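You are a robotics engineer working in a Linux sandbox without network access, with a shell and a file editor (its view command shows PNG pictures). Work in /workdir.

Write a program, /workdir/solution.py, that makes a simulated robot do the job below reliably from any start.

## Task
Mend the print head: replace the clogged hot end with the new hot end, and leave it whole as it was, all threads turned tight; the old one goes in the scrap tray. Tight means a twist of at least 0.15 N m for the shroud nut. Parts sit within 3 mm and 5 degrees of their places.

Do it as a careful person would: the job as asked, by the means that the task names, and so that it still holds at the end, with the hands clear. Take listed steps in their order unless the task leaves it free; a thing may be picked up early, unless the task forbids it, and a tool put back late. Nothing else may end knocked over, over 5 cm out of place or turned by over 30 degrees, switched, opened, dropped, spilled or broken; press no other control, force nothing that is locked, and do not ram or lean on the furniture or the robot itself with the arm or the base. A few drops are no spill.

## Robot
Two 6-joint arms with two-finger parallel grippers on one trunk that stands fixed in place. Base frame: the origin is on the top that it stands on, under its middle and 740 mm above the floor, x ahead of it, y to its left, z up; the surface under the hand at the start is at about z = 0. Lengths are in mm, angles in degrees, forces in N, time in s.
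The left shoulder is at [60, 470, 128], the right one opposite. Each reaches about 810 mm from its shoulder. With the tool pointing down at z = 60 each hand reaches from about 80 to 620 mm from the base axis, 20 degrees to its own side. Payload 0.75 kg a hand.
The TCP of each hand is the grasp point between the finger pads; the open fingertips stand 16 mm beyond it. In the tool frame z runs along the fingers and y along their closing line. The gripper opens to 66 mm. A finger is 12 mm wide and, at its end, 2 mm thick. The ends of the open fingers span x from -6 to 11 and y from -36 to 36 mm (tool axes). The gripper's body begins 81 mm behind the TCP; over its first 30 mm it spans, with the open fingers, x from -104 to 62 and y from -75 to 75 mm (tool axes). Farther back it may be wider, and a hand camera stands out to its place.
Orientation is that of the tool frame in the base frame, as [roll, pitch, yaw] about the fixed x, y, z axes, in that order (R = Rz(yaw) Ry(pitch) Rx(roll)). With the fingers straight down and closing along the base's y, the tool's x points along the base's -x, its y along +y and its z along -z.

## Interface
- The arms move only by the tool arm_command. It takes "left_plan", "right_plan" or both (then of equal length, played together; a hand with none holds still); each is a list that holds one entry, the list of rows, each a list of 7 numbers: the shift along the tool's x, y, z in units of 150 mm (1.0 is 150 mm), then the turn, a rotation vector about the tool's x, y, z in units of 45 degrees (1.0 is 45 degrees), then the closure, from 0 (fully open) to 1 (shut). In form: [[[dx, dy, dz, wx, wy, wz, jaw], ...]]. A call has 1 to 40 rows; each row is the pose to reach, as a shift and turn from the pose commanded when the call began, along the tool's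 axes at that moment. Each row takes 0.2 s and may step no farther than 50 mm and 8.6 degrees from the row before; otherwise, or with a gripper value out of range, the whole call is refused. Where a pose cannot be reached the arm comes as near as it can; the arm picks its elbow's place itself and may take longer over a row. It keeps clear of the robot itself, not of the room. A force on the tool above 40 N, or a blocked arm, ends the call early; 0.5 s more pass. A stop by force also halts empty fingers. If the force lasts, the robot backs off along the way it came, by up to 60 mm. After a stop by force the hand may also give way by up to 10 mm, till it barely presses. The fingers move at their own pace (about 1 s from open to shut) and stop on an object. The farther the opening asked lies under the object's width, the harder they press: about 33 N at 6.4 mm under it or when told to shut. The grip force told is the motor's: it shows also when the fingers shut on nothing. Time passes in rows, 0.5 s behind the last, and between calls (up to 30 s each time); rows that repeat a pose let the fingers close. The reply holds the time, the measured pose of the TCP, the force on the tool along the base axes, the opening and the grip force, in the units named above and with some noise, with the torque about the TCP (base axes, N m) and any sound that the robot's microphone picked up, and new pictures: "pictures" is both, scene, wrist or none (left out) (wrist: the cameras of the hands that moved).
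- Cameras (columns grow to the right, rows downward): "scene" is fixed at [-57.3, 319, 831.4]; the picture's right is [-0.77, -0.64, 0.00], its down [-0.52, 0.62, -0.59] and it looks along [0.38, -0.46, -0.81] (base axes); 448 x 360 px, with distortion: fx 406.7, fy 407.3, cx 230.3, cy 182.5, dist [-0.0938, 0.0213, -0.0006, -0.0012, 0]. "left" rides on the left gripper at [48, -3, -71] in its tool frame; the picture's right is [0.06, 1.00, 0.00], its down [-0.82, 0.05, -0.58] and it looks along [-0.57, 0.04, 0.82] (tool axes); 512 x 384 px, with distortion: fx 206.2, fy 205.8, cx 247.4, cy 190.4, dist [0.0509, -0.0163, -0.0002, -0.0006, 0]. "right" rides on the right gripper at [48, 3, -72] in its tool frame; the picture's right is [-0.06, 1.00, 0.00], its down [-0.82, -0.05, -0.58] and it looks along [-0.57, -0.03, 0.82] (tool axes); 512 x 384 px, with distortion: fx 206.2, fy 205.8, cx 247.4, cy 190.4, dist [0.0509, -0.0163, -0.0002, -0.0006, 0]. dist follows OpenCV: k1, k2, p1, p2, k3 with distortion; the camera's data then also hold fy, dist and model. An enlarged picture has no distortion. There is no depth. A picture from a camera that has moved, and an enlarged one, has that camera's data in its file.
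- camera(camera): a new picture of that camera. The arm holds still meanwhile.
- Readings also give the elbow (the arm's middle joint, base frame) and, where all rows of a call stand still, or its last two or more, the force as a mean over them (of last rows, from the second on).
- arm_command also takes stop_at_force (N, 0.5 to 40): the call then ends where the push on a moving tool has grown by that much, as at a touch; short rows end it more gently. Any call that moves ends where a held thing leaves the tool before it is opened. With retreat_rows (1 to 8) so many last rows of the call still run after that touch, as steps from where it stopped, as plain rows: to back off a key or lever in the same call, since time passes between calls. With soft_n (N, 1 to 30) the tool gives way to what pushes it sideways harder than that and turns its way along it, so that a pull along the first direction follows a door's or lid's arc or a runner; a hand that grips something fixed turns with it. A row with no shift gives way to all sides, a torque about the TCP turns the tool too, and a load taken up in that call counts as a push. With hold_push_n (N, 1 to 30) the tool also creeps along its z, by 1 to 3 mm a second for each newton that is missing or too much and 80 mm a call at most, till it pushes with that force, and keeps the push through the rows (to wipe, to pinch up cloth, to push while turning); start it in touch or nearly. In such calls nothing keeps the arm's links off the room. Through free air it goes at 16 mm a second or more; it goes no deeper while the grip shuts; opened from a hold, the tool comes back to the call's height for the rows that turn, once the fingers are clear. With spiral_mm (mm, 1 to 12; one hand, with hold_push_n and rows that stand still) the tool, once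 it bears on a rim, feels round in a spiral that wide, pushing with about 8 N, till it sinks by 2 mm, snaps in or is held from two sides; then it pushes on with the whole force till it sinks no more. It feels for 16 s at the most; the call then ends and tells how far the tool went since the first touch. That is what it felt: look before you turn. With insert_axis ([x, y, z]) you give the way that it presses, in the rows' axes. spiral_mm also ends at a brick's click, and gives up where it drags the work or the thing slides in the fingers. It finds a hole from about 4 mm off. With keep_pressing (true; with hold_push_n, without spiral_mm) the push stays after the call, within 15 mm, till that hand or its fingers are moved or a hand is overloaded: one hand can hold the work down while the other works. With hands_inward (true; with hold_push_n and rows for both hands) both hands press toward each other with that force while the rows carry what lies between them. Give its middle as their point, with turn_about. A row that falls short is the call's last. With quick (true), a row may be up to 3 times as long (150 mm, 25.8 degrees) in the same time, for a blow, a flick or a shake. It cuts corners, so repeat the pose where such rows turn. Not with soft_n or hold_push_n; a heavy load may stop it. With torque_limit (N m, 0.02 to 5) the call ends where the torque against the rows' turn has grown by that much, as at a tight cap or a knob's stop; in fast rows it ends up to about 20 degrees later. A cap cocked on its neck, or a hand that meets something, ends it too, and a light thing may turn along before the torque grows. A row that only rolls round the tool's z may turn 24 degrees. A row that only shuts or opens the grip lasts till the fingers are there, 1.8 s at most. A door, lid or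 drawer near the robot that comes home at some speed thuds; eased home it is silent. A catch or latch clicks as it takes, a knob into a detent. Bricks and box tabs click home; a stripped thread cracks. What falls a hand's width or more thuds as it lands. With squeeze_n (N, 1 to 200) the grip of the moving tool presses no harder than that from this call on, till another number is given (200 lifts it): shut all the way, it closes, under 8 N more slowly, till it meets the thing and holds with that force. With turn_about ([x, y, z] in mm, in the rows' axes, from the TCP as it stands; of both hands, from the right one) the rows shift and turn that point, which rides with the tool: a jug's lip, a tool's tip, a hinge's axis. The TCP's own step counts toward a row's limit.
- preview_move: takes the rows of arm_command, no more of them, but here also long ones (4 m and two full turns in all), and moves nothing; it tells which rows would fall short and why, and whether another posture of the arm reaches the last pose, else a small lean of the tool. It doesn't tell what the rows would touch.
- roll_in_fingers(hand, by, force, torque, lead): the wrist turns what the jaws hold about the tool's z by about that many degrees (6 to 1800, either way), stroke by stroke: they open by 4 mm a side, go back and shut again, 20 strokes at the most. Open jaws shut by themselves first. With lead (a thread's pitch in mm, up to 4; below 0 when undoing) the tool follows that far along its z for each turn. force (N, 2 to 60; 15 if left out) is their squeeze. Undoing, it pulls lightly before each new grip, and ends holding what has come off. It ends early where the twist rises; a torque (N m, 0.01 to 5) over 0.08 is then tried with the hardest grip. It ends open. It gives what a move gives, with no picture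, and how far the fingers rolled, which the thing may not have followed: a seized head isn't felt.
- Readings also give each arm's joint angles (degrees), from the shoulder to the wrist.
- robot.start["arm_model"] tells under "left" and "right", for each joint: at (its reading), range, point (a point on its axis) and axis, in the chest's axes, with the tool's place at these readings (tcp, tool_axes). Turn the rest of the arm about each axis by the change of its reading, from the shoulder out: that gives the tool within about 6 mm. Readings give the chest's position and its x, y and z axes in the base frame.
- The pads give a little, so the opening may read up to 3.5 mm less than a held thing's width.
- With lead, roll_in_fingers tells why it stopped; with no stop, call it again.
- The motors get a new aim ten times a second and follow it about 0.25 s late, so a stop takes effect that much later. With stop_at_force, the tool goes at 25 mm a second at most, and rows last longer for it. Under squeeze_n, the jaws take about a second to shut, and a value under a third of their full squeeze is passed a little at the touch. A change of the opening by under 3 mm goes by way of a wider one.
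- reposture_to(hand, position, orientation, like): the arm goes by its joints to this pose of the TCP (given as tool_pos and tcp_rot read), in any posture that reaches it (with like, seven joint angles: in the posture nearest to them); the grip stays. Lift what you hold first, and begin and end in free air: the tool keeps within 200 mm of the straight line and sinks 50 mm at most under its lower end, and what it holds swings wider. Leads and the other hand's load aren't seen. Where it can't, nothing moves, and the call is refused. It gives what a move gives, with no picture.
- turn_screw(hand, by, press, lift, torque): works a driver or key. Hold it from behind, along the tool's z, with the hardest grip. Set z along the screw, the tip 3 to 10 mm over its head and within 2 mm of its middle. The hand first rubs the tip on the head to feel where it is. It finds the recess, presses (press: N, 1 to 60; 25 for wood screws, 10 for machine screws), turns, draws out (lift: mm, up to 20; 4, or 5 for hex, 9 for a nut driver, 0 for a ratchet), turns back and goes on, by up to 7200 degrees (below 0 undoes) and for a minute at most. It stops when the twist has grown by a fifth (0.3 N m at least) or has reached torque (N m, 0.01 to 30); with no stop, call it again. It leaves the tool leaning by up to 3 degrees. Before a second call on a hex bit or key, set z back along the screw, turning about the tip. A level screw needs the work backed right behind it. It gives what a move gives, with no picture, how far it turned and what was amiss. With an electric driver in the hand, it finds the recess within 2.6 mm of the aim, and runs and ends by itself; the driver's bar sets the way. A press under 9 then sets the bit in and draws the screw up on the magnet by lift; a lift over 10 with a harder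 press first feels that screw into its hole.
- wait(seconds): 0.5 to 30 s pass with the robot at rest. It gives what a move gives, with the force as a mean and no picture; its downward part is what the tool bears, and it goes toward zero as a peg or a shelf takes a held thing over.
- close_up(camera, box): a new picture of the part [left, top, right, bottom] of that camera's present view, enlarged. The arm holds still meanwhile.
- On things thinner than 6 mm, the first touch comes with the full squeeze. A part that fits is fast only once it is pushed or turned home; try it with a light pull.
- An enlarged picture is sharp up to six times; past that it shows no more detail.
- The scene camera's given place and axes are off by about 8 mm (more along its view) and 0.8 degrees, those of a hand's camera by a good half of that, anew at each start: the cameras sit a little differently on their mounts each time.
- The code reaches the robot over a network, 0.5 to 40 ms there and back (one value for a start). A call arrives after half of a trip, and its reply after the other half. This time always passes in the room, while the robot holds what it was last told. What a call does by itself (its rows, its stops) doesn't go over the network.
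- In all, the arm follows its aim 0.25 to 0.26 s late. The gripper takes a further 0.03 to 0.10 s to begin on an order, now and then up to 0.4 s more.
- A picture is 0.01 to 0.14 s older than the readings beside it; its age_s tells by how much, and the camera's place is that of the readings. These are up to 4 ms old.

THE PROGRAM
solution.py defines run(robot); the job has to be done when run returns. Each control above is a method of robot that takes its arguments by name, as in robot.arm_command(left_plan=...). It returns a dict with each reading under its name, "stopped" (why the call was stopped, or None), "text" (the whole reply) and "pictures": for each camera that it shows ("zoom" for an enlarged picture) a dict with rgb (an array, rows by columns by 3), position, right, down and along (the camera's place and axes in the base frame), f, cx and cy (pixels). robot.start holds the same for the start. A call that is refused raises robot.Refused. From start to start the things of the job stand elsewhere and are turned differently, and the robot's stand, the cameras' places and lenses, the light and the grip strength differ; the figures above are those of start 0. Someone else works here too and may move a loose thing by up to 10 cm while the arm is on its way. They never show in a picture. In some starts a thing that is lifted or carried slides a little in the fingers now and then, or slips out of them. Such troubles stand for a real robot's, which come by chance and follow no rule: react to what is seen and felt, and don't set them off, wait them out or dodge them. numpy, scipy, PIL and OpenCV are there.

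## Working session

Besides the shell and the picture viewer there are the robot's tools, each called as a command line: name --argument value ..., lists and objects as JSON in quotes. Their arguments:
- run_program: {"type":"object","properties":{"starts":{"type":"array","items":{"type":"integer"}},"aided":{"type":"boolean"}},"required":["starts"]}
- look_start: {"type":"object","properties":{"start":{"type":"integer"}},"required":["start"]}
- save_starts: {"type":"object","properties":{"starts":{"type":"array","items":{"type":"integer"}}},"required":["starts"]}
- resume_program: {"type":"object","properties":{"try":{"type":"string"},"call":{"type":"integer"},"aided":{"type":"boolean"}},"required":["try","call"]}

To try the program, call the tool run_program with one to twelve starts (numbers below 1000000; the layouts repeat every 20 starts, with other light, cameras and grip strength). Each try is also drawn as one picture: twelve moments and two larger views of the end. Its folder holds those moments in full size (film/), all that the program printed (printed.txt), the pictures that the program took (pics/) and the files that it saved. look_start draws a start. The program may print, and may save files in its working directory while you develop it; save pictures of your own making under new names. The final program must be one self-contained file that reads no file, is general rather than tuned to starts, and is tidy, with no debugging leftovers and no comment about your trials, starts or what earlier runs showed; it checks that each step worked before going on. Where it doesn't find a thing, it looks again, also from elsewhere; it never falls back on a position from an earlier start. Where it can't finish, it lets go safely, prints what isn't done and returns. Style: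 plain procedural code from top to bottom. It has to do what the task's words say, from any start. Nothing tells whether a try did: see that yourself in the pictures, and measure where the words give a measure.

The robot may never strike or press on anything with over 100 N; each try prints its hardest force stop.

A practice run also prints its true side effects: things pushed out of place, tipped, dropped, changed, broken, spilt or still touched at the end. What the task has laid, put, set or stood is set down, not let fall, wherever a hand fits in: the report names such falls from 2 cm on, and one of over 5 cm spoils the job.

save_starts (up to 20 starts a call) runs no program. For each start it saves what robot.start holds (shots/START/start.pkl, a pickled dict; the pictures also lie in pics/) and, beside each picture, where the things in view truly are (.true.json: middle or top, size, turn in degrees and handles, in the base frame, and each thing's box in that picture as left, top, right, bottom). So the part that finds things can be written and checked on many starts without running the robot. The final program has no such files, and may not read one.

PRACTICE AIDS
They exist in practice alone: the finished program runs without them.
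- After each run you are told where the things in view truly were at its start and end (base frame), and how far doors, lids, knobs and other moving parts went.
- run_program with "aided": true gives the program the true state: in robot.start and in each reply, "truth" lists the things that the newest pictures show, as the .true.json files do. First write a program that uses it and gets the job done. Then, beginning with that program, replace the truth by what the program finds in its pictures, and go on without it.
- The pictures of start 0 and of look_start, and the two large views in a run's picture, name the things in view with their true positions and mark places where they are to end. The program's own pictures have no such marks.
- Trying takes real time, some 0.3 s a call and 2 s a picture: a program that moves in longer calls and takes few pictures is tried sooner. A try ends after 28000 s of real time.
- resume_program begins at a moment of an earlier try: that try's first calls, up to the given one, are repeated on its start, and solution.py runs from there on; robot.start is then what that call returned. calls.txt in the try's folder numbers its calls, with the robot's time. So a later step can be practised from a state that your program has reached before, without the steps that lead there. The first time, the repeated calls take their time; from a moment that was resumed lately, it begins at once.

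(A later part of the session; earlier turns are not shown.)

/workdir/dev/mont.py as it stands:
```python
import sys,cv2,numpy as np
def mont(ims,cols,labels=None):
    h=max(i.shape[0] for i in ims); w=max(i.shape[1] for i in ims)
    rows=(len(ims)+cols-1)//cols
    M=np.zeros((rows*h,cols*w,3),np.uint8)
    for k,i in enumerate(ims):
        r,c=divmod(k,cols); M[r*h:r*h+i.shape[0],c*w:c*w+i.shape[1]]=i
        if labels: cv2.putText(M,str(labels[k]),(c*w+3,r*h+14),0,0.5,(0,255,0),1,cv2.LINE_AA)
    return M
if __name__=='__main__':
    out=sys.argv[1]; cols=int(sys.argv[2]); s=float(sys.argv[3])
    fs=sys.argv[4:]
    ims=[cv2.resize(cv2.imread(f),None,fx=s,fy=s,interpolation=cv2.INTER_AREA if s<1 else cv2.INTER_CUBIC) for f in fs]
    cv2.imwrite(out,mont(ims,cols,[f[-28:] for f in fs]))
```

```bash
cd /workdir && ls && ls src dev runs && wc -l src/* dev/*.py && cat src/a_geom.py src/b_model.py
```

```text
dev
pics
runs
shots
solution.py
src
start0
dev:
P.pkl
ba0.py
base.py
hooks.py
lib.py
m1.png
m2.png
m3.png
model.py
mont.py
mv.py
r5.pkl
t1.py
t2.py
t3.py
t4.py
t5.py
t6.py
t7.py
t8.py
t9.py
x1.py
x2.py
x3.py
x4.py
x5.py

runs:
002_start0
003_start0
005_start0
005_start31
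006_start0
007_start0
007_start20
007_start40
008_start0
009_start0
010_start0
011_start0
012_start0
012_start31

src:
a_geom.py
b_model.py
c_fit.py
d_arm.py
e_see.py
  127 src/a_geom.py
   54 src/b_model.py
  146 src/c_fit.py
  178 src/d_arm.py
   44 src/e_see.py
   30 dev/ba0.py
   33 dev/base.py
   39 dev/hooks.py
   63 dev/lib.py
   26 dev/model.py
   14 dev/mont.py
   10 dev/mv.py
   13 dev/t1.py
   14 dev/t2.py
   13 dev/t3.py
    6 dev/t4.py
   28 dev/t5.py
   29 dev/t6.py
   43 dev/t7.py
   12 dev/t8.py
   13 dev/t9.py
   16 dev/x1.py
   13 dev/x2.py
   31 dev/x3.py
   42 dev/x4.py
   56 dev/x5.py
 1093 total
import cv2
import numpy as np
from scipy.ndimage import gaussian_filter1d
from scipy.spatial.transform import Rotation


# ---------------------------------------------------------------- poses (4 x 4, mm and degrees)

def pose(shift=(0, 0, 0), turn=(0, 0, 0)):
    T = np.eye(4)
    T[:3, :3] = cv2.Rodrigues(np.radians(np.array(turn, float)))[0]
    T[:3, 3] = shift
    return T


def inv(T):
    out = np.eye(4)
    out[:3, :3] = T[:3, :3].T
    out[:3, 3] = -T[:3, :3].T @ T[:3, 3]
    return out


def apply(T, points):
    return np.asarray(points, float) @ T[:3, :3].T + T[:3, 3]


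def turn_of(T):
    return Rotation.from_matrix(T[:3, :3]).as_rotvec(degrees=True)


def yaw_of(T):
    return np.degrees(np.arctan2(T[1, 0] - T[0, 1], T[0, 0] + T[1, 1]))


def tilt_of(T):
    return np.degrees(np.arccos(np.clip(T[2, 2], -1, 1)))


def wrap(angle, period=360):
    return (angle + period / 2) % period - period / 2


def norm(v):
    return np.linalg.norm(v, axis=-1)


def unit(v):
    return v / np.maximum(norm(v), 1e-9)[..., None]


# ---------------------------------------------------------------- solids

def loft(paint, low, high, weight=1.0, spacing=2.0):
    """A solid between two rings of points, with its face planes and sample points on its edges."""
    low, high = np.array(low, float), np.array(high, float)
    up = unit(np.cross(low - low.mean(0), np.roll(low, -1, 0) - low.mean(0)).sum(0))
    if up @ (high - low).mean(0) < 0:
        low, high, up = low[::-1], high[::-1], -up
    low_next, high_next = np.roll(low, -1, 0), np.roll(high, -1, 0)
    sides = unit(np.cross(high_next - low, high - low_next))
    edges = []
    for i, side in enumerate(sides):
        edges += [(low[i], low_next[i], -up, side), (high[i], high_next[i], up, side),
                  (low[i], high[i], sides[i - 1], side)]
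    samples = []
    for a, b, first, second in edges:
        count = int(norm(b - a) / spacing + 0.87)
        samples += [(a + (b - a) * (k + 0.5) / count, unit(b - a), first, second) for k in range(count)]
    normals = np.vstack([sides, up, -up])
    offsets = (normals * np.vstack([low, high[0], low[0]])).sum(1)
    return dict(paint=paint, normals=normals, offsets=offsets, samples=np.array(samples).reshape(-1, 4, 3),
                corners=np.vstack([low, high]), weight=weight)


def prism(paint, outline, z0, z1, **options):
    return loft(paint, [(x, y, z0) for x, y in outline], [(x, y, z1) for x, y in outline], **options)


def box(paint, x0, x1, y0, y1, z0, z1, **options):
    return prism(paint, [(x0, y0), (x1, y0), (x1, y1), (x0, y1)], z0, z1, **options)


def ring(radius, x=0.0, y=0.0, count=20):
    angles = np.arange(count) * 2 * np.pi / count
    return np.c_[x + radius * np.cos(angles), y + radius * np.sin(angles)]


def rod(paint, x0, x1, r0, r1=None, **options):
    """A cylinder or cone along x."""
    return loft(paint, [(x0, y, z) for y, z in ring(r0)], [(x1, y, z) for y, z in ring(r1 or r0)], **options)


def body(*solids):
    """Joins solids; edges buried in another solid, or flush with one of the same paint, are left out."""
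    samples, paints, weights = [], [], []
    for solid in solids:
        keep = np.full(len(solid["samples"]), solid["weight"] > 0)
        for other in solids:
            if other is not solid:
                outside = (solid["samples"][:, 0] @ other["normals"].T - other["offsets"]).max(1)
                keep &= outside > (0.05 if other["paint"] == solid["paint"] else -0.05)
        samples.append(solid["samples"][keep])
        paints += [PAINT[solid["paint"]]] * keep.sum()
        weights += [solid["weight"]] * keep.sum()
    return dict(solids=solids, samples=np.vstack(samples), paints=np.array(paints).reshape(-1, 3),
                weights=np.array(weights), corners=np.vstack([s["corners"] for s in solids]))


def cast(origin, rays, scene, shrink=0.0):
    """Distance (in ray lengths) and paint of the first solid that each ray meets."""
    nearest = np.full(len(rays), np.inf)
    paints = np.tile(PAINT["table"], (len(rays), 1))
    for shape, T in scene:
        start, local = apply(inv(T), origin), rays @ T[:3, :3]
        for solid in shape["solids"]:
            slope = local @ solid["normals"].T + 1e-12
            reach = (solid["offsets"] - shrink - solid["normals"] @ start) / slope
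            enter = np.where(slope < 0, reach, 0).max(1)
            hit = (enter < np.where(slope > 0, reach, np.inf).min(1)) & (enter < nearest)
            nearest[hit], paints[hit] = enter[hit], PAINT[solid["paint"]]
    return nearest, paints


# Paints as log(red / green), log(blue / green) and log brightness.
PAINT = dict(table=(0.14, -0.24, 5.1), steel=(0.09, -0.07, 5.1), grey=(0.08, -0.06, 4.9), black=(0.10, -0.13, 3.8),
             teal=(-0.65, -0.10, 4.6), orange=(0.58, -0.55, 4.8), yellow=(0.20, -0.80, 4.7), brass=(0.28, -0.85, 4.9),
             blue=(-0.40, 0.45, 4.4), red=(1.10, -0.10, 4.0), purple=(0.45, 0.55, 4.7))


# ---------------------------------------------------------------- the things of the job
# The head's frame lies on the table midway between the two studs, x from the nozzle to the neck.
# A part's frame has the same axes and lies in its underside, below where it is gripped.

STUDS = (29.0, -29.0)
SIDES = (1, -1)

FIXTURE = body(
    box("steel", -102.9, 33.4, -61.2, 61.2, 9.5, 9.6, spacing=3),
    box("grey", -90, 22, -42, 42, 16.5, 16.6, spacing=3),
    *[prism("black", ring(1.7, x, 53 * s, 12), 13.48, 13.5, spacing=1) for x in (-93, 23) for s in SIDES],
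    *[box("grey", -7, 7, y - 7, y + 7, 17, 35, weight=0) for y in STUDS])

NUT = body(
    prism("orange", ring(10.44 + 0.43 * np.cos(np.arange(48) * np.pi / 3), count=48), 4.1, 14),
    prism("brass", ring(4.4), 14, 14.02))

SHROUD = body(
    box("teal", -34.7, -22.6, -26, 26, 14, 17),
    box("teal", -34.7, -32, -26, 26, 4, 17),
    box("teal", 15, 32, -37, 37, 13, 17),
    *[box("teal", -34.7, 15.5, 26 * s, 23.5 * s, 0, 17) for s in SIDES],
    *[box("teal", -34.7, 15.5, 26 * s, 16.7 * s, 14, 17) for s in SIDES],
    *[box("teal", -19 + 6.8 * k, -15.7 + 6.8 * k, -17, 17, 14, 17, spacing=4) for k in range(5)])

FAN = body(box("black", -20, 20, -20, 20, 0, 10), prism("grey", ring(8), 10, 10.02))

CLAMP = body(box("yellow", -7, 7, -37, 37, 0, 16))

OLD_END = body(box("black", -54, 46, -11, 11, 0, 22, weight=0))

PARTS = {
    "left nut": dict(shape=NUT, home=pose((0, STUDS[0], 55))),
    "right nut": dict(shape=NUT, home=pose((0, STUDS[1], 55))),
    "shroud": dict(shape=SHROUD, home=pose((-23, 0, 38))),
    "fan": dict(shape=FAN, home=pose((-28, 0, 41))),
    "clamp": dict(shape=CLAMP, home=pose((0, 0, 35))),
    "clogged hot end": dict(shape=OLD_END, home=pose((-28, 0, 18))),
}


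def fingers(opening):
    """Both fingers in the tool's frame."""
    def section(side, z, x0, x1, inner, outer):
        return [(x, side * (opening / 2 + y), z) for x, y in ((x0, inner), (x1, inner), (x1, outer), (x0, outer))]

    solids = []
    for side in SIDES:
        tip, middle = section(side, 16, -1.46, 8.61, -0.08, 1.5), section(side, -14, -11.97, 14.29, 2.9, 15.7)
        solids += [loft("black", tip, middle, spacing=0.7),
                   loft("black", middle, section(side, -50, -25, 23, 6, 36), weight=0, spacing=50)]
    return body(*solids)
```

```bash
cd /workdir && cat src/c_fit.py src/d_arm.py src/e_see.py
```

```text
# ---------------------------------------------------------------- fitting shapes to pictures

def make_view(picture, camera_pose=None):
    given = np.eye(4)
    given[:3, :3] = Rotation.from_matrix(np.c_[picture["right"], picture["down"], picture["along"]]).as_matrix()
    given[:3, 3] = picture["position"]
    return dict(rgb=picture["rgb"].astype(np.float32), f=picture["f"], centre=np.array([picture["cx"], picture["cy"]]),
                given=given, T=given if camera_pose is None else camera_pose, fingers=[])


def project(view, points):
    local = apply(inv(view["T"]), points)
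    return view["f"] * local[..., :2] / np.maximum(local[..., 2:], 1.0) + view["centre"]


def rays_of(view, pixels):
    flat = (np.asarray(pixels, float) - view["centre"]) / view["f"]
    return np.concatenate([flat, np.ones_like(flat[..., :1])], -1) @ view["T"][:3, :3].T


def on_level(view, pixels, z):
    """Where the pixels' rays meet the level plane at height z."""
    rays, eye = rays_of(view, pixels), view["T"][:3, 3]
    return eye + rays * (z - eye[2]) / np.minimum(rays[..., 2:], -1e-3)


def colours(rgb):
    logs = np.log(rgb + 15.0)
    return np.stack([logs[..., 0] - logs[..., 1], logs[..., 2] - logs[..., 1], logs.mean(-1)], -1)


def visible_edges(view, group, others, creases):
    """Edge points of the group that the view should show: place, picture normal, colour step, weight."""
    eye = view["T"][:3, 3]
    samples = np.vstack([shape["samples"] @ T[:3, :3].T + np.outer([1, 0, 0, 0], T[:3, 3]) for shape, T in group])
    paints = np.vstack([shape["paints"] for shape, _ in group])
    weights = np.concatenate([shape["weights"] for shape, _ in group])
    facing = np.einsum("nij,nj->ni", samples[:, 2:], unit(eye - samples[:, 0]))
    outline = (facing > 0).sum(1) == 1
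    crease = creases & (facing.min(1) > 0.08) & ((samples[:, 2] * samples[:, 3]).sum(1) < 0.7)
    pixels = project(view, samples[:, 0])
    keep = (outline | crease) & (pixels > 4).all(1) & (pixels < np.array(view["rgb"].shape[1::-1]) - 5).all(1)
    scene = group + others + [(shape, view["T"] @ T) for shape, T in view["fingers"]]
    keep[keep] = cast(eye, samples[keep, 0] - eye, scene, 0.1)[0] > 0.997
    samples, paints, weights, outline, pixels = (a[keep] for a in (samples, paints, weights, outline, pixels))
    points = samples[:, 0]
    normals = unit(project(view, points + 0.1 * samples[:, 1]) - pixels) @ np.array([[0.0, 1], [-1, 0]])
    outward = project(view, points + 0.1 * (samples[:, 2] + samples[:, 3])) - pixels
    normals *= np.where((normals * outward).sum(1) < 0, -1, 1)[:, None]
    beside = np.vstack([pixels + 1.5 * normals, pixels - 1.5 * normals])
    depth, found = cast(eye, rays_of(view, beside), scene)
    clear = depth.reshape(2, -1).min(0) > apply(inv(view["T"]), points)[:, 2] - 6
    steps = np.where(outline[:, None], found[:len(points)] - paints, 0.0)
    return points[clear], normals[clear], steps[clear], weights[clear]


def edge_responses(view, pixels, normals, steps, reach):
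    """How much the picture looks like each expected edge, pixel by pixel along its normal."""
    along = np.arange(-reach - 6, reach + 7)[None, :, None] * normals[:, None]
    profile = 0
    for side in (-2, -1, 0, 1, 2):
        grid = (pixels[:, None] + along + side * normals[:, None, ::-1] * [1, -1]).astype(np.float32)
        profile = profile + cv2.remap(view["rgb"], grid, None, cv2.INTER_LINEAR, borderMode=cv2.BORDER_REPLICATE) / 5
    slope = gaussian_filter1d(profile, 1.0, axis=1, order=1) / (gaussian_filter1d(profile, 5.0, axis=1) + 15)
    slope = np.stack([slope[..., 0] - slope[..., 1], slope[..., 2] - slope[..., 1], slope.mean(-1)], -1)[:, 6:-6]
    scaled = steps / COLOUR_SPREAD
    known = norm(scaled) > 2
    signed = np.einsum("nkc,nc->nk", slope / COLOUR_SPREAD, scaled) / np.maximum(norm(scaled), 1)[:, None] ** 2
    return np.where(known[:, None], np.maximum(signed, 0) * 4, np.abs(slope[..., 2]) * 6), known


def edge_candidates(response):
    """Offsets and strengths of the peaks in each row of responses."""
    left, middle, right = response[:, :-2], response[:, 1:-1], response[:, 2:]
    peak = (middle > left) & (middle >= right) & (middle > 0.15)
    fine = 0.5 * (right - left) / np.maximum(2 * middle - left - right, 1e-6)
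    offsets = np.arange(middle.shape[1]) - middle.shape[1] // 2 + np.where(peak, fine, 0)
    return offsets, np.where(peak, np.tanh(1.5 * middle), 0)


def edge_jacobian(view, points, normals, frame):
    """Pixels along each normal for a shift (mm) and turn (degrees) along the frame's own axes."""
    local = apply(inv(view["T"]), points)
    pull = np.c_[normals, -(normals * local[:, :2]).sum(1) / local[:, 2]] * view["f"] / local[:, 2:]
    pull = pull @ view["T"][:3, :3].T @ frame[:3, :3]
    return np.c_[pull, np.radians(np.cross(apply(inv(frame), points), pull))]


def match_edges(view, group, others, frame, reach, creases=True):
    points, normals, steps, weights = visible_edges(view, group, others, creases)
    if len(points) < 8:
        return None
    response, known = edge_responses(view, project(view, points), normals, steps, reach)
    offsets, strengths = edge_candidates(response)
    return dict(J=edge_jacobian(view, points, normals, frame), offsets=offsets, strengths=strengths,
                weights=weights * np.where(known, 1.0, 0.5), points=points, normals=normals, known=known)


def nearest_peaks(match, moved, width):
    gaps = match["offsets"] - moved[:, None]
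    merit = match["strengths"] * np.exp(-0.5 * (gaps / width) ** 2)
    best = (np.arange(len(gaps)), merit.argmax(1))
    return gaps[best], merit[best]


def best_slide(match, reach):
    """The plain shift in the picture that brings most edges onto peaks."""
    strengths = gaussian_filter1d(match["strengths"], 2.0, axis=1, mode="constant") * match["weights"][:, None]
    slides = np.mgrid[-reach:reach + 1:2, -reach:reach + 1:2].reshape(2, -1).T
    slides = slides[norm(slides) <= reach]
    columns = np.rint(slides @ match["normals"].T).astype(int) + reach
    votes = strengths[np.arange(len(strengths)), columns].sum(1)
    return slides[np.argmax(votes * (1 - 0.15 * (norm(slides) / reach) ** 2))]


def fit(view, group, others, frame, slack, reaches=(16, 8, 4), creases=True):
    """Moves a rigid group of shapes till its edges lie on those in the picture.

    slack holds the expected errors along and about the frame's axes. Returns the
    move (in base axes), the share of edges found and the remaining doubt per axis.
    """
    total, prior = np.eye(4), np.diag(1.0 / np.array(slack, float) ** 2)
    share, normal = 0.0, prior
    for reach in reaches:
        here = total @ frame
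        match = match_edges(view, [(shape, total @ T) for shape, T in group], others, here, reach + 1, creases)
        if match is None:
            return np.eye(4), 0.0, np.array(slack, float)
        so_far = inv(frame) @ here
        so_far, step, J = np.r_[so_far[:3, 3], turn_of(so_far)], np.zeros(6), match["J"]
        if reach > 16:
            wanted = match["normals"] @ best_slide(match, reach)
            step = np.linalg.solve(J.T @ J / len(J) / 4 + prior, J.T @ wanted / len(J) / 4)
        for width in np.geomspace(0.6, 0.3, 8) * min(reach, 14):
            gaps, merit = nearest_peaks(match, J @ step, width)
            weights = merit * match["weights"] / max(width, 1.5) ** 2
            normal = J.T @ (J * weights[:, None]) + prior
            step += np.linalg.solve(normal, J.T @ (weights * gaps) - prior @ (so_far + step))
        total = here @ pose(step[:3], step[3:]) @ inv(frame)
        share = np.average(np.minimum(1, 2 * nearest_peaks(match, J @ step, 1.2)[1]), weights=match["weights"])
    return total, share, np.sqrt(np.diag(np.linalg.inv(normal)))


COLOUR_SPREAD = np.array([0.04, 0.04, 0.25])


# ---------------------------------------------------------------- moving an arm

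JOINTS = [0, 1, 3, 4, 5, 6]
FULL_OPENING = 66.0
POINTING_DOWN = np.diag([-1.0, 1, -1, 1])


class Setback(Exception):
    """A step did not work; the message says what was seen or felt."""


def make_arm(robot, name):
    start, model = robot.start, robot.start["arm_model"][name]
    chest, tool = np.eye(4), np.eye(4)
    chest[:3, :3], chest[:3, 3] = np.transpose(start["chest axes"]), start["chest position"]
    tool[:3, :3], tool[:3, 3] = Rotation.from_matrix(np.transpose(model["tool_axes"])).as_matrix(), model["tcp"]
    arm = dict(robot=robot, name=name, zero=np.array(model["at"])[JOINTS], tool=chest @ tool,
               limits=np.array(model["range"])[JOINTS], points=apply(chest, np.array(model["point"])[JOINTS]),
               axes=unit(np.array(model["axis"])[JOINTS]) @ chest[:3, :3].T,
               bias=np.zeros(6),                                 # true joint angles minus those read
               sag=np.array([0, -0.35, 0, 0, 0, 0]),             # aim minus angle, midway through the friction
               drag=np.array([0.14, 0.8, 0.5, 0.22, 0.22, 0.2]),  # how far a moving joint trails that
               gap=start[name + "_opening"], held=None)
    take_readings(arm, start)
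    arm["aim"] = arm["q"].copy()
    arm["mount"] = inv(forward(arm, arm["q"])[0]) @ make_view(start["pictures"][name])["given"]
    arm["lens"] = make_view(start["pictures"][name])
    return arm


def forward(arm, q):
    """The tool's pose at these joint angles, and its shift and turn per degree of each."""
    T, axes, points = np.eye(4), [], []
    for axis, point, angle in zip(arm["axes"], arm["points"], q - arm["zero"]):
        axes.append(T[:3, :3] @ axis)
        points.append(apply(T, point))
        link = pose(turn=axis * angle)
        link[:3, 3] = point - link[:3, :3] @ point
        T = T @ link
    T = T @ arm["tool"]
    return T, np.vstack([np.radians(np.cross(axes, T[:3, 3] - points)).T, np.transpose(axes)])


def solve(arm, target, q):
    for _ in range(40):
        T, J = forward(arm, q)
        error = np.r_[target[:3, 3] - T[:3, 3], turn_of(target @ inv(T))]
        if norm(error) < 0.005:
            break
        step = np.linalg.solve(J.T @ J + 1e-3 * np.eye(6), J.T @ error)
        q = q + step / max(1, np.abs(step[:5]).max() / 15)
        q[:5] = np.clip(q[:5], *arm["limits"][:5].T)
    return q


def take_readings(arm, reply):
    name = arm["name"]
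    T = pose(reply[name + "_tool_pos"])
    T[:3, :3] = Rotation.from_euler("xyz", reply[name + "_tcp_rot"], degrees=True).as_matrix()
    arm["q"] = solve(arm, T, np.array(reply[name + "_joint angles"])[JOINTS])
    arm["opening"] = reply[name + "_opening"]
    arm["twist"] = reply[name + "_torque"][2]


def hand(arm):
    """Where the tool truly is, as far as known."""
    return forward(arm, arm["q"] + arm["bias"])[0]


def stretch(arm, T):
    """The distance from shoulder to wrist for this tool pose, as a share of the arm's length."""
    shoulder, elbow, wrist = arm["points"][[1, 2, 4]]
    return norm(apply(T @ inv(arm["tool"]), wrist) - shoulder) / (norm(elbow - shoulder) + norm(wrist - elbow))


def within_reach(arm, T):
    """The pose, leant outward as far as the arm's length makes necessary."""
    axis = unit(np.cross(T[:3, 3] - arm["points"][1], [0, 0, 1]))
    for angle in np.arange(0, 60, 0.5):
        leant = pose(T[:3, 3], axis * angle) @ pose(-T[:3, 3]) @ T
        if stretch(arm, leant) < 0.99:
            break
    return leant


def send(arm, aims, gaps=None, **options):
    """Plays a list of joint aims, with an opening for each."""
    gaps = [arm["gap"]] * len(aims) if gaps is None else list(gaps)
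    aims = list(aims)
    while aims:
        begin, rows = inv(forward(arm, arm["aim"])[0]), []
        for aim, gap in zip(aims[:40], gaps):
            step = begin @ forward(arm, aim)[0]
            if norm(turn_of(step)) > 150:
                break
            rows.append(np.r_[step[:3, 3] / 150, turn_of(step) / 45, np.clip(1 - gap / FULL_OPENING, 0, 1)].tolist())
        reply = arm["robot"].arm_command(**{arm["name"] + "_plan": [rows]}, **options)
        take_readings(arm, reply)
        arm["aim"], arm["gap"] = aims[len(rows) - 1], gaps[len(rows) - 1]
        if reply["stopped"]:
            arm["aim"] = arm["q"] + arm["sag"]
            raise Setback("the %s arm stopped: %s" % (arm["name"], reply["stopped"]))
        aims, gaps = aims[len(rows):], gaps[len(rows):]


def follow(arm, path, free=True, gap=None):
    """Runs through joint angles, aiming ahead by the friction, and relaxes at the end."""
    steps = np.diff(np.vstack([arm["q"], path]), axis=0)
    ways = np.sign(steps) * (np.abs(steps).sum(0) > 0.04)
    aims = list(path + arm["sag"] + arm["drag"] * ways)
    aims = [arm["q"] + arm["sag"] + 0.8 * arm["drag"] * ways[0]] + aims + [aims[-1], path[-1] + arm["sag"]]
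    send(arm, aims, None if gap is None else [gap] * len(aims))
    if free:
        sure = (np.abs(steps[-3:].sum(0)) > 0.3) & (ways[-3:] == ways[-1]).all(0)
        short = np.clip(path[-1] - arm["q"], -0.6, 0.6) * sure
        arm["sag"] = arm["sag"] + 0.2 * short
        arm["drag"] = np.clip(arm["drag"] + 0.08 * short * ways[-1], 0.05, 1.6)


def line_to(arm, begin, target, pace):
    """Joint angles along a straight line from the angles begin to a true pose, pace mm apart."""
    here = forward(arm, begin + arm["bias"])[0]
    end = solve(arm, within_reach(arm, target), begin + arm["bias"])
    end[5] = np.clip(wrap(end[5]), *(arm["limits"][5] + [3, -3]))
    change = end - arm["bias"] - begin
    turn = max(norm(turn_of(inv(here) @ target)), abs(change[5] - change[0]))
    count = int(max(norm(target[:3, 3] - here[:3, 3]) / pace, turn / 6.5)) + 1
    path = []
    for share in np.arange(1, count + 1) / count:
        q = begin + arm["bias"] + change * share
        T = forward(arm, q)[0]
        T[:3, 3] = here[:3, 3] + (target[:3, 3] - here[:3, 3]) * share
        path.append(solve(arm, within_reach(arm, T), q) - arm["bias"])
    return path


def move(arm, *targets, pace=22.0, free=True, gap=None):
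    path = [arm["q"]]
    for target in targets:
        path += line_to(arm, path[-1], target, pace)
    follow(arm, np.array(path[1:]), free, gap)


def settle(arm, target, point=(0, 0, 16), within=0.35):
    """Brings a point of the tool onto its place; the wrist makes the last, small corrections."""
    for _ in range(6):
        T, J = forward(arm, arm["q"] + arm["bias"])
        miss, turn = apply(target, point) - apply(T, point), turn_of(target @ inv(T))
        if norm(miss[:2]) > 2 or abs(miss[2]) > 1.5 or norm(turn[:2]) > 1.0:
            move(arm, target, pace=6)
        elif norm(miss[:2]) > within or abs(turn[2]) > 1.5 * within:
            J[:3] += np.radians(np.cross(J[3:].T, T[:3, :3] @ point)).T
            step = np.linalg.solve(J[np.ix_([0, 1, 5], [3, 4, 5])], np.r_[miss[:2], turn[2]])
            follow(arm, (arm["q"] + np.r_[0, 0, 0, step])[None])
        else:
            return


def set_gap(arm, gap, **options):
    send(arm, [arm["aim"]], [gap], **options)


def roll(arm, angle, gap, rate=24, **options):
    """Sets the opening, then turns the tool about its own axis, anticlockwise as seen from above."""
    count, jaw = int(abs(angle) / rate) + 1, 1 - gap / FULL_OPENING
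    rows = [[0, 0, 0, 0, 0, float(-angle * k / count / 45), jaw] for k in range(count + 1)]
    reply = arm["robot"].arm_command(**{arm["name"] + "_plan": [rows]}, **options)
    take_readings(arm, reply)
    arm["aim"], arm["gap"] = arm["aim"].copy(), gap
    arm["aim"][5] = arm["q"][5] if reply["stopped"] else arm["aim"][5] + angle * roll_sense(arm)
    return reply["stopped"]


def roll_sense(arm):
    """1 if the last joint counts anticlockwise with the tool pointing down, else -1."""
    return -np.sign(arm["axes"][5] @ arm["tool"][:3, 2])


# ---------------------------------------------------------------- looking

def placed(group):
    return np.vstack([apply(T, shape["corners"]) for shape, T in group])


def enlarge(robot, camera, lens, points, margin):
    """An undistorted picture of the part of a camera's view that holds the points (all of it for None)."""
    size = np.array(lens["rgb"].shape[1::-1], float)
    low, high = np.zeros(2), size
    if points is not None:
        pixels = project(lens, points)
        low, high = np.clip(pixels.min(0) - margin, 0, size), np.clip(pixels.max(0) + margin, 0, size)
    half = size / 2 * np.clip(((high - low) / size).max(), 1 / 6, 1)
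    middle = np.clip((low + high) / 2, half, size - half)
    return robot.close_up(camera=camera, box=np.r_[middle - half, middle + half].round().tolist())["pictures"]["zoom"]


def look(arm, points=None, margin=12):
    camera_pose = hand(arm) @ arm["mount"]
    view = make_view(enlarge(arm["robot"], arm["name"], dict(arm["lens"], T=camera_pose), points, margin), camera_pose)
    view["fingers"] = [(fingers(arm["opening"]), inv(arm["mount"]))]
    return view


def calibrate_camera(arm):
    """Finds how the camera sits on the hand from the outline of the open fingers against the table."""
    shape = fingers(arm["opening"])
    view = dict(look(arm, apply(hand(arm), [(0, -40, 5), (0, 40, 5)]), 25), T=arm["mount"], fingers=[])
    grey = view["rgb"].mean(2)
    view["rgb"] = np.maximum(view["rgb"], 0.3 * np.percentile(grey, 80))
    shift, share, _ = fit(view, [(shape, np.eye(4))], [], arm["mount"], [4, 4, 4, 0.3, 0.3, 0.4], (44, 24, 10, 5, 3),
                          creases=False)
    if share > 0.7:
        arm["mount"] = inv(shift) @ arm["mount"]
    return share


def correct_hand(arm, view, shift):
    """Takes the shift that a fixed thing seemed to have as an error of the hand's own place."""
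    arm["bias"] = solve(arm, inv(shift) @ hand(arm), arm["q"] + arm["bias"]) - arm["q"]
    view["T"] = hand(arm) @ arm["mount"]
```

```bash
cd /workdir && cat dev/hooks.py dev/lib.py dev/x5.py dev/mv.py dev/model.py
```

```text
# ======================= development hooks (not part of the final program)
import pickle as _pk, time as _time, traceback as _tb, sys as _sys
np.set_printoptions(precision=2,suppress=True,linewidth=220)
DEV=dict(log=[],last={},f=None,n=0,arms={})
def note(*a):
    if DEV['f'] is None: DEV['f']=open('notes.txt','w')
    print('[%d %.0fs]'%(DEV['n'],DEV['last'].get('clock',0)),*a,file=DEV['f'],flush=True)
def p6(T): return '%s %s'%(T[:3,3].round(1),turn_of(T).round(1))
def h6(arm): return p6(hand(arm)@POINTING_DOWN)
class Spy:
    def __init__(s,r): s.r=r; s.start=r.start; s.Refused=r.Refused; DEV['last']=dict(r.start); DEV['log']=[]; DEV['n']=0; DEV['f']=None
    def __getattr__(s,n):
        def f(**k):
            r=getattr(s.r,n)(**k); DEV['n']+=1
            DEV['last'].update({a:b for a,b in r.items() if a not in('pictures','text')})
            for c,p in (r.get('pictures') or {}).items():
                DEV['log'].append(dict(cam=k.get('camera',c),box=k.get('box'),call=DEV['n'],tag=_sys._getframe(2).f_code.co_name,pic={a:b for a,b in p.items() if a!='rgb'},truth=r.get('truth'),state={a:b for a,b in DEV['last'].items() if a not in('pictures','text','arm_model','truth')}))
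                cv2.imwrite('s%03d.png'%(len(DEV['log'])-1),p['rgb'][:,:,::-1])
            if r.get('stopped'): note('STOP',n,r['stopped'],'|',r['text'][:200].replace('\n','; '))
            for l in r['text'].split('\n'):
                if 'sound' in l or 'hear' in l: note('SOUND',l)
            return r
        return f
def dump(): _pk.dump(DEV['log'],open('log.pkl','wb'))
def ft(arm): return 'F%s T%s op %s ff %s'%tuple(DEV['last'][arm['name']+k] for k in('_wrist_force','_torque','_opening','_finger_force'))
def guarded(fn):
    def run(robot):
        try: fn(Spy(robot))
        except Exception: note(_tb.format_exc()); print(_tb.format_exc()[-600:])
        dump()
    return run
def checkpoint(tag,state):
    def strip(x):
        if isinstance(x,dict): return {k:strip(v) for k,v in x.items() if k not in('robot','shape','rgb')}
        if isinstance(x,list): return [strip(v) for v in x]
        return x
    note('CHECKPOINT',tag);_pk.dump((DEV['n'],strip(state)),open('ck_%s.pkl'%tag.replace(' ','_'),'wb'))
def tr(n): return [(t['centre'],t['yaw'],t['tilt']) for t in DEV['last'].get('truth') or [] if n in t['name'] and 'centre' in t]
import glob,pickle,sys,os
sys.path.insert(0,'/workdir/dev')
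from mont import mont
for _f in sorted(glob.glob('/workdir/src/[a-y]_*.py')): exec(compile(open(_f).read(),_f,'exec'))
np.set_printoptions(precision=2,suppress=True,linewidth=220)
def load(run):
    d=glob.glob(f'/workdir/runs/{run}*')[0]; L=pickle.load(open(d+'/log.pkl','rb'))
    for i,l in enumerate(L): l['file']=f'{d}/s{i:03d}.png'
    return L
def getview(l):
    p=dict(l['pic']); p['rgb']=cv2.imread(l['file'])[:,:,::-1]
    if 'dist' in p:
        K=np.array([[p['f'],0,p['cx']],[0,p['fy'],p['cy']],[0,0,1]]);K2=K.copy();K2[1,1]=p['f']
        p['rgb']=cv2.undistort(np.ascontiguousarray(p['rgb']),K,np.array(p['dist']),None,K2)
    return make_view(p)
def rpose(r,h):
    T=np.eye(4); T[:3,:3]=Rotation.from_euler('xyz',r[h+'_tcp_rot'],degrees=True).as_matrix(); T[:3,3]=r[h+'_tool_pos']; return T
def overlay(view,group,others=[],s=2,rot=True,gain=1):
    im=cv2.resize(np.clip(255*(view['rgb'][:,:,::-1]/255)**(1/gain),0,255).astype(np.uint8),None,fx=s,fy=s,interpolation=cv2.INTER_CUBIC)
    m=match_edges(view,group,others,np.eye(4),5) if group else None
    if m is not None:
        g,mer=nearest_peaks(m,np.zeros(len(m['J'])),1.2)
        for p,k in zip(project(view,m['points']),mer):
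            q=((p+.5)*s-.5)
            if s>=2: cv2.circle(im,tuple(np.round(q*16).astype(int)),14,(0,255,0) if k>.3 else (255,0,255),-1,cv2.LINE_AA,4)
            else: im[int(round(q[1])),int(round(q[0]))]=(0,255,0) if k>.3 else (255,0,255)
    return cv2.rotate(im,cv2.ROTATE_180) if rot else im
def bundle(items,P,free,reaches=(12,8,6,4,4,4),sig=3.0,verbose=True):
    """items: dicts(view, build(P)->group in object frame, T object pose, others, slack). Refines P[free] and each T."""
    P=dict(P);P0=dict(P);n=len(free)
    for it in items: it.setdefault('T0',it['T'].copy())
    for reach in reaches:
        Ms=[];cache={}
        for it in items:
            b=it['build']
            if b not in cache:
                g=b(P);base=np.vstack([apply(T,s['samples'][:,0]) for s,T in g]);D=[]
                for k in free:
                    g2=b({**P,k:P[k]+1e-4});D.append((np.vstack([apply(T,s['samples'][:,0]) for s,T in g2])-base)/1e-4)
                from scipy.spatial import cKDTree
                cache[b]=(g,cKDTree(base),np.array(D).reshape(n,len(base),3))
            g,tree,D=cache[b]
            m=match_edges(it['view'],[(s,it['T']@T) for s,T in g],it.get('others',[]),it['T'],reach+1)
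            idx=tree.query(apply(inv(it['T']),m['points']))[1]
            m['G']=np.einsum('knc,nc->nk',D[:,idx],m['J'][:,:3]);Ms.append(m)
        N=n+6*len(items);x=np.zeros(N)
        for width in np.geomspace(.6*reach,.3*reach,6):
            A=np.zeros((N,N));bb=np.zeros(N)
            A[:n,:n]+=np.eye(n)/sig**2;bb[:n]-=(np.array([P[k]-P0[k] for k in free])+x[:n])/sig**2
            for j,(m,it) in enumerate(zip(Ms,items)):
                ix=np.r_[np.arange(n),n+6*j+np.arange(6)];J=np.c_[m['G'],m['J']]
                g,mer=nearest_peaks(m,J@x[ix],width);w=mer*m['weights']/max(width,1.5)**2
                A[np.ix_(ix,ix)]+=J.T@(J*w[:,None]);bb[ix]+=J.T@(w*g)
                pr=1/np.array(it.get('slack',[20,20,20,8,8,8]),float)**2;d=inv(it['T0'])@it['T']
                A[ix[n:],ix[n:]]+=pr;bb[ix[n:]]-=pr*(np.r_[d[:3,3],turn_of(d)]+x[ix[n:]])
                it['share']=np.average(np.minimum(1,2*mer),weights=m['weights']);it['rms']=np.sqrt(np.average(g**2,weights=mer+1e-12))
            x+=np.linalg.solve(A,bb)
        for i,k in enumerate(free): P[k]+=x[i]
        for j,it in enumerate(items): it['T']=it['T']@pose(x[n+6*j:n+6*j+3],x[n+6*j+3:n+6*j+6])
    sd=np.sqrt(np.diag(np.linalg.inv(A)))
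    if verbose:
        print(', '.join(f'{k}={P[k]:.2f}' for k in free));print('sd',sd[:n]);print('share',np.array([it['share'] for it in items]));print('rms',np.array([it['rms'] for it in items]))
    return P
@guarded
def run(robot):
    a=make_arm(robot,'left');b=make_arm(robot,'right')
    D=lambda p,y=0:pose(p,(0,0,y))@POINTING_DOWN
    U=lambda z:pose((0,0,z))
    H=pose((307,60,0))
    on={n:H@p['home'] for n,p in PARTS.items()}
    def track(tag,R=(24,10,5,3),skip=(),extra=[]):
        g=[(FIXTURE,H)]+[(PARTS[n]['shape'],T) for n,T in on.items() if n not in skip]
        v=look(a,placed(g+extra));s,share,sd=fit(v,g,[(PARTS[n]['shape'],on[n]) for n in skip]+extra,H@pose((-30,0,40)),[10,10,10,4,4,4] if R[0]>30 else [2,2,2,1,1,1],R)
        note('track',tag,len(DEV['log'])-1,round(share,2),p6(inv(hand(a))@s@hand(a)),sd)
        if share>.5: correct_hand(a,v,s)
        DEV['log'][-1].update(tag=tag,T=v['T'],mount=a['mount'],on=dict(on))
        return v
    def shot(tag,pts,m=12):
        v=look(a,pts,m);DEV['log'][-1].update(tag=tag,T=v['T'],mount=a['mount'],on=dict(on));note('shot',tag,len(DEV['log'])-1)
    move(b,pose((330,-150,85),(0,0,90))@pose(turn=(0,-45,0))@POINTING_DOWN,pace=40)
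    move(a,D((260,60,150)),pace=40);note(calibrate_camera(a),p6(a['mount']))
    track('first',(44,24,10,5,3))
    set_gap(a,66,squeeze_n=20)
    for n,way,tips,off,gap,lift,spot in [('right nut',-202.5,4.5,.8,32,25,(320,180)),('left nut',-202.5,4.5,.8,32,25,(320,240)),('shroud',-180,4,3.5,66,42,(150,240)),('fan',-180,1,3.5,54,40,(240,250)),('clamp',-90,7,3.5,26,45,(230,170)),('clogged hot end',-180,8,3.5,32,62,(130,150))]:
        G=pose((0,0,tips+16),(0,0,way))@POINTING_DOWN@pose((-off,0,0));T=on[n]@G
        hov=max(24,100-T[2,3])
        if n in('fan','clogged hot end'):
            for y in(60,-30,-110):
                move(a,D((282,60,105),y)@pose((10,0,0)),gap=66);track('stage '+n);shot('stage '+n,apply(H,[(-50,-35,40),(10,35,60),(-50,35,40),(10,-35,60),(-80,0,30)]),3)
        move(a,U(hov)@T,gap=gap);track('hover '+n);settle(a,U(hov-8)@T,within=1)
        move(a,T,pace=6);settle(a,T,within=.7)
        if 'nut' in n:
            for k in range(9):
                roll(a,315,0)
                if k>=6:
                    here=hand(a);move(a,U(6)@here,pace=3,free=False);note('pull',hand(a)[2,3]-here[2,3],ft(a))
                    if hand(a)[2,3]-here[2,3]>3.5: break
                roll(a,-315,32);note('back',h6(a));settle(a,U(.7*k+.7)@T,within=1)
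            G=pose((0,0,tips+16),(0,0,way+315))@POINTING_DOWN@pose((-off,0,0));T=on[n]@G
        else: set_gap(a,0)
        P0=on.pop(n)
        note('grip',n,h6(a),ft(a))
        move(a,U(lift)@T,pace=5);held=[(PARTS[n]['shape'],hand(a)@inv(G))];track('held '+n,extra=held);shot('held '+n,placed(held));note(h6(a),ft(a),tr(n.split()[-1]))
        S=pose((*spot,0))@pose(turn=(0,0,-90*(n=='clamp')))@G
        move(a,U(lift+P0[2,3])@S,U(12)@S);move(a,U(-3)@S,pace=4,free=False);note('down',h6(a),ft(a))
        set_gap(a,gap);move(a,U(30)@S,pace=10);set_gap(a,66)
        g=[(PARTS[n]['shape'],S@inv(G))];shot('laid '+n,placed(g));note(tr(n.split()[-1]))
        if n!='right nut':
            y=yaw_of(S@POINTING_DOWN)
            for dy in((-70,) if 'nut' in n else (70,150)):
                move(a,D((*spot,55),y+dy)@pose((10,0,0)));shot('laid '+n,placed(g))
        T=hand(a);T[2,3]=105;move(a,T)
    for y in(-30,-110,-180):
        move(a,D((282,60,105),y)@pose((10,0,0)),gap=66);track('stage empty');shot('stage empty',apply(H,[(-50,-35,20),(10,35,60),(-50,35,20),(10,-35,60)]),3)
    look(b,apply(H,[(-50,0,20),(10,0,70)]))
    p=[t for t in robot.start['truth'] if t['name']=='new hot end'][0]
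    for y in(-180,-90,0):
        move(a,D((p['centre'][0]-10,p['centre'][1]+10,105),y));shot('new',np.array([p['centre']]),50)
    checkpoint('end',dict(a=a,b=b))
import cv2,glob,sys
sys.path.insert(0,'dev')
from mont import mont
run=sys.argv[1]; cols=int(sys.argv[2]); ids=[]
for a in sys.argv[3:]:
    if '-' in a: x,y=a.split('-'); ids+=range(int(x),int(y)+1)
    else: ids.append(int(a))
d=glob.glob(f'runs/{run}*')[0]
ims=[cv2.rotate(cv2.imread(glob.glob(f'{d}/**/s{i:03d}.png',recursive=True)[0]),cv2.ROTATE_180) for i in ids]
cv2.imwrite('dev/m1.png',mont(ims,cols,ids))
from lib import *
P=dict(px0=-102.7,px1=33.1,py=61,pz=10,sx0=-92.8,sx1=22.8,sy=52.9,sz=14,sr=1.75,ux0=-89.8,ux1=21.8,uy=41.9,uz=17.6,
 hx0=-58.3,hx1=8.4,hbx=-7.5,hy=23.75,hby=37,hz=53.5,hbz=55,hz0=39,hfz=43,gx0=-45.9,gx1=-41.5,gp=6.8,gw=2.6,gy=16.8,gz=51.5,nr=10.42,na=.45,nz=69,nz0=59,nb=4.4,y1=0,y2=0,st=29,cy=37,cx=7,cz0=35,cz1=51)
def plate(P):
    p=type('o',(),P)
    s=[box('steel',p.px0,p.px1,-p.py,p.py,p.pz-.1,p.pz,spacing=3),box('grey',p.ux0,p.ux1,-p.uy,p.uy,p.uz-.1,p.uz,spacing=3)]
    s+=[prism('black',ring(p.sr,x,y,12),p.sz-.02,p.sz) for x in(p.sx0,p.sx1) for y in(-p.sy,p.sy)]
    return body(*s)
def nut(P):
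    p=type('o',(),P);a=np.arange(48)*2*np.pi/48
    return body(prism('orange',ring(p.nr+p.na*np.cos(8*a),count=48),p.nz0-62,p.nz-62),prism('brass',ring(p.nb),p.nz-62,p.nz-61.98))
def shroud(P):
    p=type('o',(),P)
    s=[box('teal',p.hx0,p.gx0,-p.hy,p.hy,p.gz,p.hz),box('teal',p.hx0,p.hx0+2.4,-p.hy,p.hy,p.hfz,p.hz),box('teal',p.hbx,p.hx1,-p.hby,p.hby,p.cz1,p.hbz)]
    for k in(-1,1):
        s+=[box('teal',p.hx0,p.hbx,k*p.hy,k*(p.hy-2.4),p.hz0,p.hz),box('teal',p.hx0,p.hbx,k*p.hy,k*p.gy,p.gz,p.hz)]
    s+=[box('teal',p.gx1+k*p.gp,p.gx1+k*p.gp+p.gw,-p.gy,p.gy,p.gz,p.hz,spacing=4) for k in range(5)]
    return body(*s)
def clamp(P):
    p=type('o',(),P)
    return body(box('yellow',-p.cx,p.cx,-p.cy,p.cy,p.cz0,p.cz1))
I=np.eye(4)
OLD=body(box('black',-48,-8,-20,20,41,51,weight=0),box('black',-82,18,-11,11,18,42,weight=0),box('grey',-7,7,-36,36,15,35,weight=0))
def whole(P):
    n=nut(P)
    return [(plate(P),I),(shroud(P),I),(clamp(P),I),(OLD,I),(n,pose((0,P['st'],62),(0,0,P['y1']))),(n,pose((0,-P['st'],62),(0,0,P['y2'])))]
```

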